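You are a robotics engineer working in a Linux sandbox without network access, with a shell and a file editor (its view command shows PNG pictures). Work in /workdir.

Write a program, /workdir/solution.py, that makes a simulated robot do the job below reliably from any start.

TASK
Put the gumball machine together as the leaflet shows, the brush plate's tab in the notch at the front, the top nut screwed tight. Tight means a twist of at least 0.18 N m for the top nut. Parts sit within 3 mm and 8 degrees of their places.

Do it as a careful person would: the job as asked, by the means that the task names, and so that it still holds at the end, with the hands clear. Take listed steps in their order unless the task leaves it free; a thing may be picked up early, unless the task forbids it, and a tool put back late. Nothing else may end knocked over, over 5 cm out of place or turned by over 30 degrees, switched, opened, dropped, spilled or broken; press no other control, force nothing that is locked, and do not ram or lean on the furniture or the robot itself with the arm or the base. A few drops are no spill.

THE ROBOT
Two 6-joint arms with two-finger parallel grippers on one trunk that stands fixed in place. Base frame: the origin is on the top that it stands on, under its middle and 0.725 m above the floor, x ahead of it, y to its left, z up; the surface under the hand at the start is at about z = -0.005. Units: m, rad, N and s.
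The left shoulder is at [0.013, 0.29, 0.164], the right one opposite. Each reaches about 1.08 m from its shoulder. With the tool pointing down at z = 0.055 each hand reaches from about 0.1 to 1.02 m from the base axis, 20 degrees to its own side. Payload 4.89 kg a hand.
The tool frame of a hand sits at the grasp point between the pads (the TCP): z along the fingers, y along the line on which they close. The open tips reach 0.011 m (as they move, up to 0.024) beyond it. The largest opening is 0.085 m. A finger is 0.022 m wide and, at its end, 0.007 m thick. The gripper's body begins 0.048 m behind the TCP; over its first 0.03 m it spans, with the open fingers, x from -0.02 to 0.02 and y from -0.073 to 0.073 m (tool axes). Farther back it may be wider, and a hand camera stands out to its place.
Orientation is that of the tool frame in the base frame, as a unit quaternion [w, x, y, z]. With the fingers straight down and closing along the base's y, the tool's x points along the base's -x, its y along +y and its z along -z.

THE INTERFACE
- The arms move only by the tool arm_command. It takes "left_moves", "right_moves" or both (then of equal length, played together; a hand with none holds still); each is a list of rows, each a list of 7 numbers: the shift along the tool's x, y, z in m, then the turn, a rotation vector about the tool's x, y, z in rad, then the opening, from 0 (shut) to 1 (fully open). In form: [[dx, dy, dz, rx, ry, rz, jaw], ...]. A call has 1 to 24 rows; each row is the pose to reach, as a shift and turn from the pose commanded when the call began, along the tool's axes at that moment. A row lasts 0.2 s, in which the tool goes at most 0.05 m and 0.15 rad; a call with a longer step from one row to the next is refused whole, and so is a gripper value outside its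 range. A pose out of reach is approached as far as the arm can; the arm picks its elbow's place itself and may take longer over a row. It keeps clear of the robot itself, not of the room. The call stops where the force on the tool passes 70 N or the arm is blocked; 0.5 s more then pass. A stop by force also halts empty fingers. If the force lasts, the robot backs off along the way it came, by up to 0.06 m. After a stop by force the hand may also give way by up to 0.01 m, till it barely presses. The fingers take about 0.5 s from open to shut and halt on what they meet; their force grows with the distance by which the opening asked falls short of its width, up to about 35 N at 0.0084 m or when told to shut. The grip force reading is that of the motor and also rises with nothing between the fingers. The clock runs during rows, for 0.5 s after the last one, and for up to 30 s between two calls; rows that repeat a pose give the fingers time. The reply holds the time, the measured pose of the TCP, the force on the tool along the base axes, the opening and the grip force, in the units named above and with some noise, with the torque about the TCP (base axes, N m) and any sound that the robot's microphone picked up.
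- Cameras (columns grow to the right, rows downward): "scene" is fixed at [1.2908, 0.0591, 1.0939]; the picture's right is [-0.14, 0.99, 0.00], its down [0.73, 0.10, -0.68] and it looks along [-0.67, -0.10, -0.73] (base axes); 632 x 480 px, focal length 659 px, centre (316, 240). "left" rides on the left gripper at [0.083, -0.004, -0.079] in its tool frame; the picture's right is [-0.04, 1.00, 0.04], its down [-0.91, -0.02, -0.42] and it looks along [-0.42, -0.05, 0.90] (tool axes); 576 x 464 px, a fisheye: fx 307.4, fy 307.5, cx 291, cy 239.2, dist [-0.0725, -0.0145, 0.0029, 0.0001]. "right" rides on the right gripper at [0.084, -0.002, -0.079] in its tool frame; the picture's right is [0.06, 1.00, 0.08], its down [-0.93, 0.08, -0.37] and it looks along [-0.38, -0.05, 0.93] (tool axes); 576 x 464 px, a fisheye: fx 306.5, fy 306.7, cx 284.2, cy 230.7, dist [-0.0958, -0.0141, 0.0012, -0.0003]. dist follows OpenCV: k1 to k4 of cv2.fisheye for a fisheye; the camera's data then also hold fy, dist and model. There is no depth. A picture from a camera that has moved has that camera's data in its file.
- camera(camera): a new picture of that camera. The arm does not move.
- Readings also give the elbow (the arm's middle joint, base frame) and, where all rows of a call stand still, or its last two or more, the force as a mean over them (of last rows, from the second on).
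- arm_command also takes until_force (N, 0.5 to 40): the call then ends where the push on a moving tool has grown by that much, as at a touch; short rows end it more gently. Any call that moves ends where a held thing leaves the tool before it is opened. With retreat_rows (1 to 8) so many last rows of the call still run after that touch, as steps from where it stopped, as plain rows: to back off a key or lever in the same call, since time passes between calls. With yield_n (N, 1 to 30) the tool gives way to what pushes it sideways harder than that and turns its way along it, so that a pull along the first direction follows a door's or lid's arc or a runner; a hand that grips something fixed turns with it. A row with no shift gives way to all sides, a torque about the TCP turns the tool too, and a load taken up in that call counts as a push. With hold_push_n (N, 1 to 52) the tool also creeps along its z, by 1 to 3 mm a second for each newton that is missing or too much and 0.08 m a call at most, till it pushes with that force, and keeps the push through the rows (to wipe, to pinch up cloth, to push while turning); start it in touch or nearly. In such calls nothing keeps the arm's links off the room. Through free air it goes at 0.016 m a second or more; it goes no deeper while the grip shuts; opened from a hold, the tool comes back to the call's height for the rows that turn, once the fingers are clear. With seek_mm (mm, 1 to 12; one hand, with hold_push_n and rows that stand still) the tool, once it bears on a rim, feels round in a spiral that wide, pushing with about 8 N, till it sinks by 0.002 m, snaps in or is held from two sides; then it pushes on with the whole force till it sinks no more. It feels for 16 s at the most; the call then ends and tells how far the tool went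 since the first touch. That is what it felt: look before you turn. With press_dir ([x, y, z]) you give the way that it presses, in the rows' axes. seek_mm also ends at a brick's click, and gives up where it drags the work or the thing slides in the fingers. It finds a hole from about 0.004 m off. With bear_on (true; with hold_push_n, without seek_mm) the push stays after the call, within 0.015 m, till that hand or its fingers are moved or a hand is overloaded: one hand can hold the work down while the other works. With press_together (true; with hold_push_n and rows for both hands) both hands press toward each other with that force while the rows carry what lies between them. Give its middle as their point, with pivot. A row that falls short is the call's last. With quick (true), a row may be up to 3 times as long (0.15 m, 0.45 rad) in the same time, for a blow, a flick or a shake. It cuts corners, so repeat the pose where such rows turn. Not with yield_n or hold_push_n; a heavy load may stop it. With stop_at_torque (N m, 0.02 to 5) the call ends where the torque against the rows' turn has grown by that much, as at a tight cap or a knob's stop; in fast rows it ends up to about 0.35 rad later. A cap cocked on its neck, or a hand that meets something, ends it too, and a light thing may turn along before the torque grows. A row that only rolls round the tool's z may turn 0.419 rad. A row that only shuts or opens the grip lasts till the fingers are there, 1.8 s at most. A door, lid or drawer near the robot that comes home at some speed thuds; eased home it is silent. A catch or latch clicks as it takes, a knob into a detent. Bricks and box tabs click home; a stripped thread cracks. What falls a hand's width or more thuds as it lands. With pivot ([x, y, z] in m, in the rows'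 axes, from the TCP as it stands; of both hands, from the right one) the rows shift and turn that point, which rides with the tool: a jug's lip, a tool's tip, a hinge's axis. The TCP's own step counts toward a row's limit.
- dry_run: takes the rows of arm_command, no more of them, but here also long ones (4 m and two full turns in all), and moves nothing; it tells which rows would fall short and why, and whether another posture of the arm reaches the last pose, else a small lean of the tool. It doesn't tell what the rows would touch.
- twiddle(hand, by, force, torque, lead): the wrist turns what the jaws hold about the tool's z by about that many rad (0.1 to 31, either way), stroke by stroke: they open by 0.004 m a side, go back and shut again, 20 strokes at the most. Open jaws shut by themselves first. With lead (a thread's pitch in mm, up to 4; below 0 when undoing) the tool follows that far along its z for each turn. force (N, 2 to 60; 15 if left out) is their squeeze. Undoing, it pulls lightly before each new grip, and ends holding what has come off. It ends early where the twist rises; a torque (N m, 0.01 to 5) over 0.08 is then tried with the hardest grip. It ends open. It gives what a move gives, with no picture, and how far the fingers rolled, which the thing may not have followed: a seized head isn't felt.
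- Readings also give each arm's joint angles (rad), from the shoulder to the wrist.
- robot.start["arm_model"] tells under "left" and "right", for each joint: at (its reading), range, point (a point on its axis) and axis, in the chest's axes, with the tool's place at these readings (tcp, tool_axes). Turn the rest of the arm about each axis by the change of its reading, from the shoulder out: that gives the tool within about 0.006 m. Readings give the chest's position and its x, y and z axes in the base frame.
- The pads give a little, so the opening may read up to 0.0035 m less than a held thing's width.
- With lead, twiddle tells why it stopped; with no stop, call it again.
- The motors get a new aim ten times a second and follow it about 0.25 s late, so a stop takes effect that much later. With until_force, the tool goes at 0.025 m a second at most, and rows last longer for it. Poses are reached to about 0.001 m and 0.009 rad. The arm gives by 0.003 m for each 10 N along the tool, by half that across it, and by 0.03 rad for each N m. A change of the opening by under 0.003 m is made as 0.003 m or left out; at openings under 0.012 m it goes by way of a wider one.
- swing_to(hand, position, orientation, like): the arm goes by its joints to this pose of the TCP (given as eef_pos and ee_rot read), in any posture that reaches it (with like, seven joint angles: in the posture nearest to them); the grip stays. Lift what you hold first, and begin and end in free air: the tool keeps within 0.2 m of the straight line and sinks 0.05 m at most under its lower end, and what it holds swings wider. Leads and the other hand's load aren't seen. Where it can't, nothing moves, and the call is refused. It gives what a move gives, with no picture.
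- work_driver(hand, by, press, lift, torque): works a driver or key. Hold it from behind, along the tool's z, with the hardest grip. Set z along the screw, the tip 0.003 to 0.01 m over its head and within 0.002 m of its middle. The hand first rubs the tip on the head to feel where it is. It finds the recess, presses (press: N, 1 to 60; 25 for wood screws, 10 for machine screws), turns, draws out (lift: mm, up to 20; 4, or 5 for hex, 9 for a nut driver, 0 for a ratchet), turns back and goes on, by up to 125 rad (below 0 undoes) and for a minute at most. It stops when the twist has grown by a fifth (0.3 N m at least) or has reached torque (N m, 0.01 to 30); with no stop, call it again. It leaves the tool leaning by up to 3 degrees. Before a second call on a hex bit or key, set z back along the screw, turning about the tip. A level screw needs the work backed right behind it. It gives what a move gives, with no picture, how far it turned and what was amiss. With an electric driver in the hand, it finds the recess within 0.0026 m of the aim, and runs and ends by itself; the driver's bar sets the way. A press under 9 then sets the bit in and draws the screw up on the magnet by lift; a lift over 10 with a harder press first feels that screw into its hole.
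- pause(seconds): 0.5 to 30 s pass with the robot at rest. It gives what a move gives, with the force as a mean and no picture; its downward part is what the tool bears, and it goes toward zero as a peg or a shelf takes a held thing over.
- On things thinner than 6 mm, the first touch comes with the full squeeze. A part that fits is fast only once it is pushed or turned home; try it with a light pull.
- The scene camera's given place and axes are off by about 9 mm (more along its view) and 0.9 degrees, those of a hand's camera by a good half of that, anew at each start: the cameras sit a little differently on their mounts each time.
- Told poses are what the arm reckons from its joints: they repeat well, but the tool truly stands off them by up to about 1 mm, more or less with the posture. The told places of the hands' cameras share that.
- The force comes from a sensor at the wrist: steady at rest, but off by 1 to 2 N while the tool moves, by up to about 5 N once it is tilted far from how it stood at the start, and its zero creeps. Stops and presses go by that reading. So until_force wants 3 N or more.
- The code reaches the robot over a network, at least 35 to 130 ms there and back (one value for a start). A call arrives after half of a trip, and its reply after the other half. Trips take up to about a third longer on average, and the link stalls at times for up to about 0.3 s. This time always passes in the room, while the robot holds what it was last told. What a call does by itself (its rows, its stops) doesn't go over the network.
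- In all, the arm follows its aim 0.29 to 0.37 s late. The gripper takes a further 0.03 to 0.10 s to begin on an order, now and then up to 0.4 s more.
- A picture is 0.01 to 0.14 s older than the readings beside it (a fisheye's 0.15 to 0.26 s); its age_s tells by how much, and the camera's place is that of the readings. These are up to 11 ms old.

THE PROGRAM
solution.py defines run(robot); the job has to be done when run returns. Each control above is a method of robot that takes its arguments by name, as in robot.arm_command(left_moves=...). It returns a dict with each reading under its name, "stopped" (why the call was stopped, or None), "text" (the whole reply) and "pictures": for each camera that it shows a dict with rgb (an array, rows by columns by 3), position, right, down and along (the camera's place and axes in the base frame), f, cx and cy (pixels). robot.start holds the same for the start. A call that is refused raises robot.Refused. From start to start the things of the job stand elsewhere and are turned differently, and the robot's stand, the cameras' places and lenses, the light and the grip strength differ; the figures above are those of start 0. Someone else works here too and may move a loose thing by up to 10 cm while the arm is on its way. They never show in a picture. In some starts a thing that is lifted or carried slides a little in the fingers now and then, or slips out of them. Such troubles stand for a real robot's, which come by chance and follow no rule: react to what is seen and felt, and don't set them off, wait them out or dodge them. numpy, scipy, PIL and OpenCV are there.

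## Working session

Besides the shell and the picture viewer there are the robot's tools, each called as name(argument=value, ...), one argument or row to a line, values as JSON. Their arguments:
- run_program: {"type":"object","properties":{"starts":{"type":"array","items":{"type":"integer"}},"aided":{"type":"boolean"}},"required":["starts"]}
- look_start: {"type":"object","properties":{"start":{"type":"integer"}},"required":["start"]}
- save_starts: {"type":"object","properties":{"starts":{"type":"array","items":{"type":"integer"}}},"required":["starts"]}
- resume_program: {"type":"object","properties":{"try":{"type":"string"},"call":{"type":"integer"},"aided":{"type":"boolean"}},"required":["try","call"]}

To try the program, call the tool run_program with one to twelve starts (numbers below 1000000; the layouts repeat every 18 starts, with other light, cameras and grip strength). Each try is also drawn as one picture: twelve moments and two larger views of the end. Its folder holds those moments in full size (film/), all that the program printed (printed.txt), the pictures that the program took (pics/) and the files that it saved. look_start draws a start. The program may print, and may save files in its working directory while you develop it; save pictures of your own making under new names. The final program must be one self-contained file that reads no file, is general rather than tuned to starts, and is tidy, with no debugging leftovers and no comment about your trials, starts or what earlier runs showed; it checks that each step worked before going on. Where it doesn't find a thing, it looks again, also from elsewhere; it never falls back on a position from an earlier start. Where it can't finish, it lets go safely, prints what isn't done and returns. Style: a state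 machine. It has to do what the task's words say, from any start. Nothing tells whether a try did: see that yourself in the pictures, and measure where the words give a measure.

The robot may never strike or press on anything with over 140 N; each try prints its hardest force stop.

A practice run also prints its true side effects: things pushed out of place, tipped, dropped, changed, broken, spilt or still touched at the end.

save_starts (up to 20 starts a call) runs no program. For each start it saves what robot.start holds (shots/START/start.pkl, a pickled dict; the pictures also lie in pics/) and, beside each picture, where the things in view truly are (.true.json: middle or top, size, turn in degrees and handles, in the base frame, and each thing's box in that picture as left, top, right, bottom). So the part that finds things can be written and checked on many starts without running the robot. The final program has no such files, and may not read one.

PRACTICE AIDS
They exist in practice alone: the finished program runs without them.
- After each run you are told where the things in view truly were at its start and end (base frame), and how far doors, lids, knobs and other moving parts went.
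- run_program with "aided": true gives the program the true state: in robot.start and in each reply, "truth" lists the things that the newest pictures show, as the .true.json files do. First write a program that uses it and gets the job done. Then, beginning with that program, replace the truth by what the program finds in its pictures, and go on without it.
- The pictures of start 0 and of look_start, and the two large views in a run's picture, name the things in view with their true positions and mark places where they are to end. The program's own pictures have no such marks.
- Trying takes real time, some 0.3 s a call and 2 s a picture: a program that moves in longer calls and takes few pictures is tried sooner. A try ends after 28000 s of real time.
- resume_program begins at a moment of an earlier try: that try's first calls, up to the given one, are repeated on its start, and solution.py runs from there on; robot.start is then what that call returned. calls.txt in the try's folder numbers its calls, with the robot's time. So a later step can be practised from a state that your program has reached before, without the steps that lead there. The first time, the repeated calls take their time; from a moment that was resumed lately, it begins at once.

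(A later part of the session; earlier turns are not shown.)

```bash
cd /workdir && ls -la src dev && wc -l src/*.py && cat src/a_head.py src/b_plan.py src/c_hand.py
```

```text
dev:
total 120
drwxr-xr-x 2 agent agent  4096 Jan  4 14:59 .
drwxr-xr-x 8 agent agent  4096 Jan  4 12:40 ..
-rwxr-xr-x 1 agent agent   206 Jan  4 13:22 build.sh
-rw-r--r-- 1 agent agent  1364 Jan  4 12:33 cam0.py
-rw-r--r-- 1 agent agent  1185 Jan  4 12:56 dims.py
-rw-r--r-- 1 agent agent   352 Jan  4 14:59 ed.py
-rw-r--r-- 1 agent agent  3812 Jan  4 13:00 harness.py
-rw-r--r-- 1 agent agent  2333 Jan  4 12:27 mini.py
-rw-r--r-- 1 agent agent   784 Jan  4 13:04 mktruth.py
-rw-r--r-- 1 agent agent   631 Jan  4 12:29 mont.py
-rw-r--r-- 1 agent agent  4972 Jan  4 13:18 off.py
-rw-r--r-- 1 agent agent   826 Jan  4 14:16 pics.py
-rw-r--r-- 1 agent agent   125 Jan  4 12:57 probe_around.py
-rw-r--r-- 1 agent agent   742 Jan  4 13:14 t_find.py
-rw-r--r-- 1 agent agent  2099 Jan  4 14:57 t_none.py
-rw-r--r-- 1 agent agent  1401 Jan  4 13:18 t_plan.py
-rw-r--r-- 1 agent agent   861 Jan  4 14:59 t_relay.py
-rw-r--r-- 1 agent agent 38892 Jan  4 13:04 truth.json
-rw-r--r-- 1 agent agent  5870 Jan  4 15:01 wrap.py

src:
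total 120
drwxr-xr-x 2 agent agent  4096 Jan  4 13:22 .
drwxr-xr-x 8 agent agent  4096 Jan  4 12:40 ..
-rw-r--r-- 1 agent agent  2540 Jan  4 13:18 a_head.py
-rw-r--r-- 1 agent agent 13829 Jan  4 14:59 b_plan.py
-rw-r--r-- 1 agent agent  5706 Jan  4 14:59 c_hand.py
-rw-r--r-- 1 agent agent 14145 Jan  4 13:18 d_view.py
-rw-r--r-- 1 agent agent 12726 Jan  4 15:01 e_parts.py
-rw-r--r-- 1 agent agent  8205 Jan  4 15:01 f_find.py
-rw-r--r-- 1 agent agent 11640 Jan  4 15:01 g_bench.py
-rw-r--r-- 1 agent agent  5798 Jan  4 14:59 h_grips.py
-rw-r--r-- 1 agent agent 16937 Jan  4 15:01 i_job.py
  102 src/a_head.py
  271 src/b_plan.py
  121 src/c_hand.py
  286 src/d_view.py
  276 src/e_parts.py
  150 src/f_find.py
  214 src/g_bench.py
  110 src/h_grips.py
  359 src/i_job.py
 1889 total
"""Put the gumball machine together: wheel, brush plate, sleeve, gasket, globe, lid, top nut.

The job is a state machine (class Job, at the end of the file). Below it lie, in this order:
geometry, arm kinematics and path planning, the hands, pictures, the parts' outlines and
their fit to pictures, and the search for things on the table. Units are m, rad, N and s.
"""
import contextlib
import copy
import itertools
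from dataclasses import dataclass, field, replace
from enum import Enum, auto
from functools import cached_property

import cv2
import numpy as np
from scipy import ndimage, optimize
from scipy.spatial.transform import Rotation


class Trouble(Exception):
    """A step did not work; the state machine decides how to go on."""


# ---------------------------------------------------------------------------------------------
# Geometry
# ---------------------------------------------------------------------------------------------

MM = 0.001
DEG = np.pi / 180
UP = np.array([0.0, 0.0, 1.0])
QUARTER_TURN = np.array([[0, 1], [-1, 0]])


def frame(position=(0, 0, 0), axes=np.eye(3)):
    """A 4 x 4 pose."""
    pose = np.eye(4)
    pose[:3, :3], pose[:3, 3] = axes, position
    return pose


def rotation(vector):
    return cv2.Rodrigues(np.asarray(vector, float))[0]


def rotation_vector(axes):
    return Rotation.from_matrix(axes).as_rotvec()


def inverse(pose):
    return frame(-pose[:3, :3].T @ pose[:3, 3], pose[:3, :3].T)


def apply(pose, points):
    return np.asarray(points) @ pose[:3, :3].T + pose[:3, 3]


def shifted(pose, shift):
    return frame(shift) @ pose


def turned(pose, vector, about):
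    """The pose turned by a rotation vector about a point, both in the base frame."""
    axes = rotation(vector)
    return frame(about - axes @ about, axes) @ pose


def upright(position, yaw=0.0):
    return frame(position, rotation(yaw * UP))


def yaw_of(pose):
    return np.arctan2(pose[1, 0], pose[0, 0])


def tilt_of(pose):
    return np.arccos(np.clip(pose[2, 2], -1, 1))


def heading(angle):
    """Level unit vectors with these azimuths."""
    return np.stack([np.cos(angle), np.sin(angle), np.zeros_like(angle, float)], -1)


def azimuth(vector):
    return np.arctan2(vector[..., 1], vector[..., 0])


def wrap(angle):
    return (angle + np.pi) % (2 * np.pi) - np.pi


def length(vectors):
    return np.linalg.norm(vectors, axis=-1)


def unit(vectors):
    return vectors / (length(vectors)[..., None] + 1e-12)


def all_round(count):
    return np.arange(count) * 2 * np.pi / count


# ---------------------------------------------------------------------------------------------
# Arm kinematics and path planning
#
# A "stance" is (swing, reach, height, turn, lean): the azimuth of the arm's plane, the place of
# the wrist in that plane, the azimuth (from that plane) toward which the hand's back leans, and
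# that lean. With a positive lean the hand's camera comes to stand over the finger tips.
# ---------------------------------------------------------------------------------------------

UPPER_ARM, FOREARM, WRIST_SIDE, WRIST_OUT, WRIST_TO_TCP = 0.425, 0.392, 0.134, 0.1, 0.242
SWING, REACH, HEIGHT, TURN, LEAN = range(5)
STANCE_METRES = np.array([0.6, 1.0, 1.0, 0.22, 0.26])
MAX_OPENING = 0.085
PAD_HALF_WIDTH, PAD_TIP = 0.011, 0.0235

# Balls that cover an arm: share of the upper arm, of the forearm, offset sideways and along
# the second wrist axis, radius.
ARM_BALLS = np.array(
    [(0, 0, side, 0, 0.063) for side in (0.0, 0.06, 0.1, 0.13, 0.158)]
    + [(along, 0, 0.138, 0, 0.051) for along in np.linspace(0.1, 0.9, 16)]
    + [(1, 0, side, 0, 0.068) for side in (0.155, 0.11, 0.06, 0.02)]
    + [(1, along, 0.007, 0, 0.046) for along in np.linspace(0.14, 0.88, 8)]
    + [(1, 1, side, 0, 0.05) for side in (-0.015, 0.03, 0.08)]
    + [(1, 1, WRIST_SIDE, out, 0.05) for out in (-0.02, 0.015, 0.055)])
SHOULDER_BALLS, UPPER_BALLS, FOREARM_BALLS = 5, 21, 30

# Balls (x, y, z, radius) that cover the mast between the arms.
MAST_BALLS = np.array(
    [(0, 0, 0.03, 0.06), (0.04, 0, 0.08, 0.04), (-0.05, 0, 0.09, 0.04), (-0.09, 0, 0.09, 0.04)]
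    + [(-0.01 - 0.165 * up, 0, 0.09 + 0.69 * up, 0.035) for up in np.linspace(0, 1, 20)]
    + [(-0.13, y, 0.85, 0.07) for y in (-0.05, 0.05)])


def tool_axes(yaw, lean):
    """Tool axes (columns) of a hand whose back leans toward the azimuth yaw."""
    yaw, lean = np.broadcast_arrays(yaw, lean)
    back, cos, sin = heading(yaw), np.cos(lean)[..., None], np.sin(lean)[..., None]
    return np.stack([sin * UP - cos * back, heading(yaw + np.pi / 2), -sin * back - cos * UP], -1)


def pad_tip(opening):
    """How far the finger tips reach beyond the TCP; they swing on links of 57 mm."""
    return PAD_TIP - 0.057 + np.sqrt(0.057 ** 2 - (opening / 2 - 0.0052) ** 2)


def finger_solids(opening):
    """Corners (tool frame) of convex bodies that cover what a hand's camera sees of the hand."""
    half, tip = opening / 2, pad_tip(opening) + 0.0005
    pad = 0.0115, [(half, tip), (half + 0.008, tip), (half + 0.014, tip - 0.005),
                   (half + 0.014, tip - 0.04), (half, tip - 0.04)]
    inner_link = 0.02, [(half + 0.003, tip - 0.038), (half + 0.016, tip - 0.038), (0.025, -0.065), (0.003, -0.06)]
    outer_link = 0.012, [(half + 0.01, tip - 0.041), (half + 0.032, tip - 0.044), (0.064 + half / 4, -0.066),
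                         (0.02, -0.08)]
    palm = 0.016, [(0, -0.047), (0.03, -0.047), (0.06, -0.08), (0, -0.08)]
    return [np.array([(x, side * y, z) for x in (-depth, depth) for y, z in corners])
            for depth, corners in (pad, inner_link, outer_link, palm) for side in (1, -1)]


def hand_balls(opening, camera):
    """Balls (x, y, z, radius) in the tool frame that cover a hand; the pads come last."""
    half = opening / 2
    balls = [(0, 0, z, 0.05) for z in (-0.262, -0.23, -0.195, -0.16)]
    balls += [(0, 0, -0.122, 0.045), (0, 0, -0.072, 0.03), (-0.044, 0, -0.098, 0.028),
              (camera[0], camera[1], camera[2] - 0.022, 0.026)]
    for y, z, radius in ((0.05, -0.08, 0.026), (0.05, -0.055, 0.026), (half + 0.018, -0.03, 0.023),
                         (half + 0.006, -0.008, 0.015), (half + 0.005, 0.011, 0.016)):
        balls += [(0, y, z, radius), (0, -y, z, radius)]
    return np.array(balls)


class Kinematics:
    """One arm; the left one is the mirror image of the right one."""

    def __init__(self, side, start):
        model = start["arm_model"][side]
        self.mirror = 1 if side == "right" else -1
        self.shoulder = np.add(model["point"][0], start["chest position"])
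        self.limits = np.delete(model["range"], 2, 0) + [0.07, -0.07]

    def stance(self, tcp, yaw, lean, backward=False):
        """Stances that put the TCP at these places; all arguments broadcast."""
        wrist = tcp - WRIST_TO_TCP * tool_axes(yaw, lean)[..., 2]
        out = (wrist - self.shoulder)[..., :2]
        reach = np.sqrt(np.maximum(length(out) ** 2 - WRIST_SIDE ** 2, 0)) * (-1 if backward else 1)
        swing = wrap(azimuth(out) - self.mirror * np.arctan2(WRIST_SIDE, reach))
        return np.stack(np.broadcast_arrays(swing, reach, wrist[..., 2], wrap(yaw - swing), lean), -1)

    def stance_of(self, pose, backward=False):
        lean = np.arctan2(pose[2, 0], -pose[2, 2])
        return self.stance(pose[:3, 3], azimuth(pose[:3, 1]) - np.pi / 2, lean, backward)

    def tool(self, stances):
        """TCP and tool axes."""
        swing, reach, height, turn, lean = np.moveaxis(stances, -1, 0)
        axes = tool_axes(swing + turn, lean)
        wrist = (self.shoulder * [1, 1, 0] + reach[..., None] * heading(swing) + height[..., None] * UP
                 + self.mirror * WRIST_SIDE * heading(swing + np.pi / 2))
        return wrist + WRIST_TO_TCP * axes[..., 2], axes

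    def pose(self, stance):
        return frame(*self.tool(stance))

    def joints(self, stances):
        """Joint angles of stances (N x 5), and which of them the arm reaches with ease."""
        swing, reach, height, turn, lean = stances.T
        axes = tool_axes(self.mirror * turn, lean)
        pitch = np.arctan2(-axes[:, 0, 2], -axes[:, 2, 2])
        outward = np.stack([np.cos(pitch), 0 * pitch, -np.sin(pitch)], -1)
        ahead = reach - WRIST_OUT * outward[:, 0]
        above = height - WRIST_OUT * outward[:, 2] - self.shoulder[2]
        bend = (ahead ** 2 + above ** 2 - UPPER_ARM ** 2 - FOREARM ** 2) / (2 * UPPER_ARM * FOREARM)
        elbow = np.arccos(np.clip(bend, -1, 1))
        lift = np.arctan2(ahead, above) - np.arctan2(FOREARM * np.sin(elbow),
                                                     UPPER_ARM + FOREARM * np.cos(elbow))
        roll = np.arctan2(np.sum(outward * axes[..., 1], -1), -np.sum(outward * axes[..., 0], -1))
        joints = np.stack([self.mirror * swing, lift, elbow, lift + elbow - pitch,
                           np.arccos(axes[:, 1, 2]), roll], -1)
        inside = np.all((joints > self.limits[:, 0]) & (joints < self.limits[:, 1]), -1)
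        return joints, inside & (elbow > 0.3) & (np.abs(reach) > 0.07) & (joints[:, 4] < 2.46)

    def balls(self, stances, in_tool):
        """Centres (N x B x 3) and radii of the balls that cover the arm and ride on its tool."""
        joints, _ = self.joints(stances)
        ahead = heading(stances[:, SWING])

        def in_plane(angle):
            return np.sin(angle)[:, None] * ahead + np.cos(angle)[:, None] * UP

        forearm = joints[:, 1] + joints[:, 2]
        links = np.stack([UPPER_ARM * in_plane(joints[:, 1]), FOREARM * in_plane(forearm),
                          self.mirror * heading(stances[:, SWING] + np.pi / 2),
                          in_plane(forearm - joints[:, 3] + np.pi / 2)], 1)
        tcp, axes = self.tool(stances)
        centres = np.concatenate([self.shoulder + ARM_BALLS[:, :4] @ links,
                                  tcp[:, None] + in_tool[:, :3] @ axes.transpose(0, 2, 1)], 1)
        return centres, np.concatenate([ARM_BALLS[:, 4], in_tool[:, 3]])


def ball_gaps(centres, others, radii):
    """Distance of each centre (N x B x 3) from the nearest of other balls (M x 3 or N x M x 3)."""
    squares = (np.sum(centres ** 2, -1)[..., None] + np.sum(others ** 2, -1)[..., None, :]
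               - 2 * centres @ np.swapaxes(others, -1, -2))
    return np.min(np.sqrt(np.maximum(squares, 0)) - radii, -1)


class Space:
    """The free room of one arm, with paths through it.

    posts are upright cylinders (x, y, radius, top, whether the gripper is meant to come close);
    solids are convex, each given by its planes (outward normal, offset); balls cover the rest of
    the robot; load covers what the hand holds.
    """

    CLUTTER_HEIGHT = 0.045

    def __init__(self, arm, hand, load, table, posts, solids, balls):
        self.arm, self.table, self.solids = arm, table, solids
        self.in_tool = np.concatenate([hand, load])
        self.posts = posts
        self.balls = np.concatenate([balls, MAST_BALLS])
        self.load_from = len(ARM_BALLS) + len(hand)
        self.random = np.random.default_rng(0)

    def clearance(self, stances):
        """Least gap between the arm and anything else; -1 for a stance out of reach."""
        shape, stances = np.shape(stances)[:-1], np.reshape(stances, (-1, 5))
        result = np.full(len(stances), -1.0)
        reached = np.flatnonzero(self.arm.joints(stances)[1])
        for first in range(0, len(reached), 200):
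            batch = reached[first:first + 200]
            result[batch] = self.gaps(stances[batch]).min(1)
        return result.reshape(shape)

    def gaps(self, stances):
        centres, radii = self.arm.balls(stances, self.in_tool)
        gaps = ball_gaps(centres, self.balls[:, :3], self.balls[:, 3])

        def limit(balls, distance):
            gaps[:, balls] = np.minimum(gaps[:, balls], distance)

        for x, y, radius, top, close in self.posts:
            balls = slice(len(ARM_BALLS) + 4 if close else None)
            aside, above = length(centres[:, balls, :2] - (x, y)) - radius, centres[:, balls, 2] - top
            limit(balls, np.hypot(np.maximum(aside, 0), np.maximum(above, 0)))
        for planes in self.solids:
            limit(slice(None), np.max(centres @ planes[:, :3].T - planes[:, 3], -1))
        links, hand = slice(SHOULDER_BALLS, len(ARM_BALLS)), slice(len(ARM_BALLS), self.load_from - 4)
        limit(links, centres[:, links, 2] - self.table - self.CLUTTER_HEIGHT)
        limit(hand, centres[:, hand, 2] - self.table + 0.04)
        limit(slice(self.load_from, None), centres[:, self.load_from:, 2] - self.table)
        wrist, gripper = slice(FOREARM_BALLS, None), slice(len(ARM_BALLS) + 4, None)
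        foot = self.arm.shoulder - np.outer([0.06, 0.13], UP)
        limit(wrist, ball_gaps(centres[:, wrist], foot, np.array([0.075, 0.1])))
        limit(wrist, ball_gaps(centres[:, wrist], centres[:, :UPPER_BALLS], radii[:UPPER_BALLS]))
        forearm = slice(UPPER_BALLS, FOREARM_BALLS + 3)
        limit(gripper, ball_gaps(centres[:, gripper], centres[:, forearm], radii[forearm]))
        gaps -= radii
        gaps[:, :SHOULDER_BALLS + 2] *= 4       # the shoulder moves on a fixed circle: it needs less room
        return gaps

    @staticmethod
    def line(start, goal, step=0.012):
        count = int(length((goal - start) * STANCE_METRES) / step) + 2
        return np.linspace(start, goal, count)

    def path(self, start, goal):
        """Stances from start to goal with as wide a berth as can be had, or None."""
        ends = np.array([start, goal])
        room = self.clearance(ends)
        if room[1] < 0:
            return None
        room[0] = self.gaps(ends[:1]).min()

        def checker(berth):
            def free(first, second):
                stances = self.line(first, second)
                apart = length((stances[:, None] - ends) * STANCE_METRES)
                needed = np.minimum(berth, np.min(room - 0.003 + 0.25 * np.maximum(apart - 0.05, 0), 1))
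                return np.all((self.clearance(stances) >= needed) | (apart[:, 0] < 0.02))
            return free

        for berth, search in ((0.04, self.arch), (0.025, self.arch), (0.025, self.tree),
                              (0.012, self.arch), (0.012, self.tree), (0.002, self.tree)):
            free = checker(berth)
            path = search(start, goal, free)
            if path:
                return self.shortened(path, free)
        return None

    @staticmethod
    def arch(start, goal, free):
        """Up, across and down, as low as will do."""
        for rise in (0.0, 0.05, 0.1, 0.16, 0.22):
            first, last = start.copy(), goal.copy()
            first[HEIGHT] = last[HEIGHT] = max(start[HEIGHT], goal[HEIGHT]) + rise
            if free(first, last) and free(start, first) and free(last, goal):
                return [start, first, last, goal]
        return None

    def tree(self, start, goal, free):
        """Two random trees, grown from both ends till they meet."""
        low, high = np.minimum(start, goal), np.maximum(start, goal)
        low[:LEAN] = np.minimum(low[:LEAN], [low[SWING] - 0.7, 0.15, 0.3, -2.9])
        high[:LEAN] = np.maximum(high[:LEAN], [high[SWING] + 0.7, 0.75, 0.72, 2.9])
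        trees = [[[start]], [[goal]]]
        for attempt in range(500):
            target = self.random.uniform(low, high)
            tips = {}
            for which in (attempt % 2, 1 - attempt % 2):
                branches = trees[which]
                apart = length((np.array([branch[-1] for branch in branches]) - target) * STANCE_METRES)
                branch = branches[np.argmin(apart)]
                for stance in self.line(branch[-1], target, 0.08)[1:]:
                    if not free(branch[-1], stance):
                        break
                    branch = branch + [stance]
                    branches.append(branch)
                tips[which], target = branch, branch[-1]
            if np.allclose(tips[0][-1], tips[1][-1]):
                return tips[0] + tips[1][-2::-1]
        return None

    @staticmethod
    def shortened(path, free):
        kept, here = [path[0]], 0
        while here < len(path) - 1:
            here = next(there for there in range(len(path) - 1, here, -1)
                        if there == here + 1 or free(path[here], path[there]))
            kept.append(path[here])
        return kept


# ---------------------------------------------------------------------------------------------
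# The hands
# ---------------------------------------------------------------------------------------------

class Link:
    """The way to the robot; it keeps the newest readings."""

    def __init__(self, robot):
        self.robot, self.readings = robot, robot.start

    def call(self, control, **arguments):
        try:
            reply = getattr(self.robot, control)(**arguments)
        except self.robot.Refused as refusal:
            raise Trouble(f"{control} was refused: {refusal}") from refusal
        if "left_eef_pos" in reply:
            self.readings = reply
        return reply


class Hand:
    """One arm with its gripper and camera; load is the thing that it holds, in the tool frame."""

    ROWS_PER_CALL = 24

    def __init__(self, link, side):
        self.link, self.side = link, side
        self.arm = Kinematics(side, link.readings)
        self.opening = MAX_OPENING
        self.load = None
        self.mount = inverse(self.pose()) @ told_pose(link.readings["pictures"][side])
        self.lens = Lens(link.readings["pictures"][side])

    def read(self, name):
        return np.array(self.link.readings[f"{self.side}_{name}"], float)

    def pose(self):
        return frame(self.read("eef_pos"), Rotation.from_quat(np.roll(self.read("ee_rot"), -1)).as_matrix())

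    def joints(self):
        return np.delete(self.read("joint angles"), 2)

    def stance(self):
        return min((self.arm.stance_of(self.pose(), backward) for backward in (False, True)),
                   key=lambda stance: abs(wrap(self.arm.mirror * stance[SWING] - self.joints()[0])))

    def carried(self):
        """The load in the base frame."""
        return replace(self.load, pose=self.pose() @ self.load.pose)

    def shape(self, opening=None):
        return hand_balls(self.read("width") if opening is None else opening, self.mount[:3, 3])

    def load_shape(self):
        return self.load.balls() if self.load else np.zeros((0, 4))

    def balls(self):
        """Balls (x, y, z, radius) that cover the arm with its foot and its load."""
        centres, radii = self.arm.balls(self.stance()[None], np.concatenate([self.shape(), self.load_shape()]))
        foot = [(*self.arm.shoulder[:2], 0.1, 0.07), (*self.arm.shoulder[:2], 0.03, 0.09)]
        return np.concatenate([foot, np.column_stack([centres[0], radii])])

    def rows(self, poses):
        steps = [inverse(self.pose()) @ pose for pose in poses]
        return [[*map(float, step[:3, 3]), *map(float, rotation_vector(step[:3, :3])),
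                 float(self.opening / MAX_OPENING)] for step in steps]

    def play(self, poses, **options):
        """Go through the poses, one to a row; whether a stop that the options ask for ended it early."""
        for batch in np.array_split(np.array(poses), -(-len(poses) // self.ROWS_PER_CALL)):
            stopped = self.link.call("arm_command", **{f"{self.side}_moves": self.rows(batch)}, **options)["stopped"]
            if self.load and self.read("width") < 0.0015:
                raise Trouble(f"the {self.load.part.name} slipped out of the fingers")
            if stopped and not options:
                raise Trouble(stopped)
            if stopped:
                return True
            if length(self.pose()[:3, 3] - batch[-1][:3, 3]) > 0.012 and "hold_push_n" not in options:
                raise Trouble(f"the {self.side} arm fell short")
        return False

    def move(self, goal, speed=0.1, rest=0, **options):
        """Go to a pose in a straight line, and rest there for so many rows."""
        start = self.pose()
        shift, turn = goal[:3, 3] - start[:3, 3], rotation_vector(goal[:3, :3] @ start[:3, :3].T)
        count = int(max(length(shift) / (0.2 * speed), length(turn) / 0.1)) + 1
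        poses = [frame(start[:3, 3] + share * shift, rotation(share * turn) @ start[:3, :3])
                 for share in np.arange(1, count + 1) / count]
        return self.play(poses + [goal] * rest, **options)

    def feel(self, shift, force):
        """Move slowly by the shift; whether a push of that force ended the move early."""
        speed = max(0.012, length(shift) / 4.6)
        return self.move(shifted(self.pose(), shift), speed, until_force=force)

    def follow(self, path, speed):
        """Go along a path of stances, slowing to a rest at each corner."""
        poses = []
        for first, second in zip(path, path[1:]):
            tcp, axes = self.arm.tool(np.linspace(first, second, 21))
            turns = rotation_vector(axes[1:] @ axes[:-1].transpose(0, 2, 1))
            count = int(20 * max(length(np.diff(tcp, axis=0)).max() / (0.2 * speed),
                                 length(turns).max() / (0.65 * speed),
                                 abs(second[SWING] - first[SWING]) / 20 / (0.5 * speed))) + 1
            shares = np.cumsum([0.5] + [1] * (count - 1) + [0.35, 0.15, 0]) / count
            poses += [self.arm.pose(first + share * (second - first)) for share in shares]
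        self.play(poses + poses[-1:])

    def swing_to(self, stance):
        pose = self.arm.pose(stance)
        self.link.call("swing_to", hand=self.side, position=pose[:3, 3].tolist(),
                       orientation=np.roll(Rotation.from_matrix(pose[:3, :3]).as_quat(), 1).tolist(),
                       like=np.insert(self.arm.joints(stance[None])[0][0], 2, 0).tolist())

    def grip(self, opening):
        """Ask for an opening; the opening that the fingers reach."""
        self.opening = float(np.clip(opening, 0, MAX_OPENING))
        self.play([self.pose()] * 2)
        return float(self.read("width"))
```

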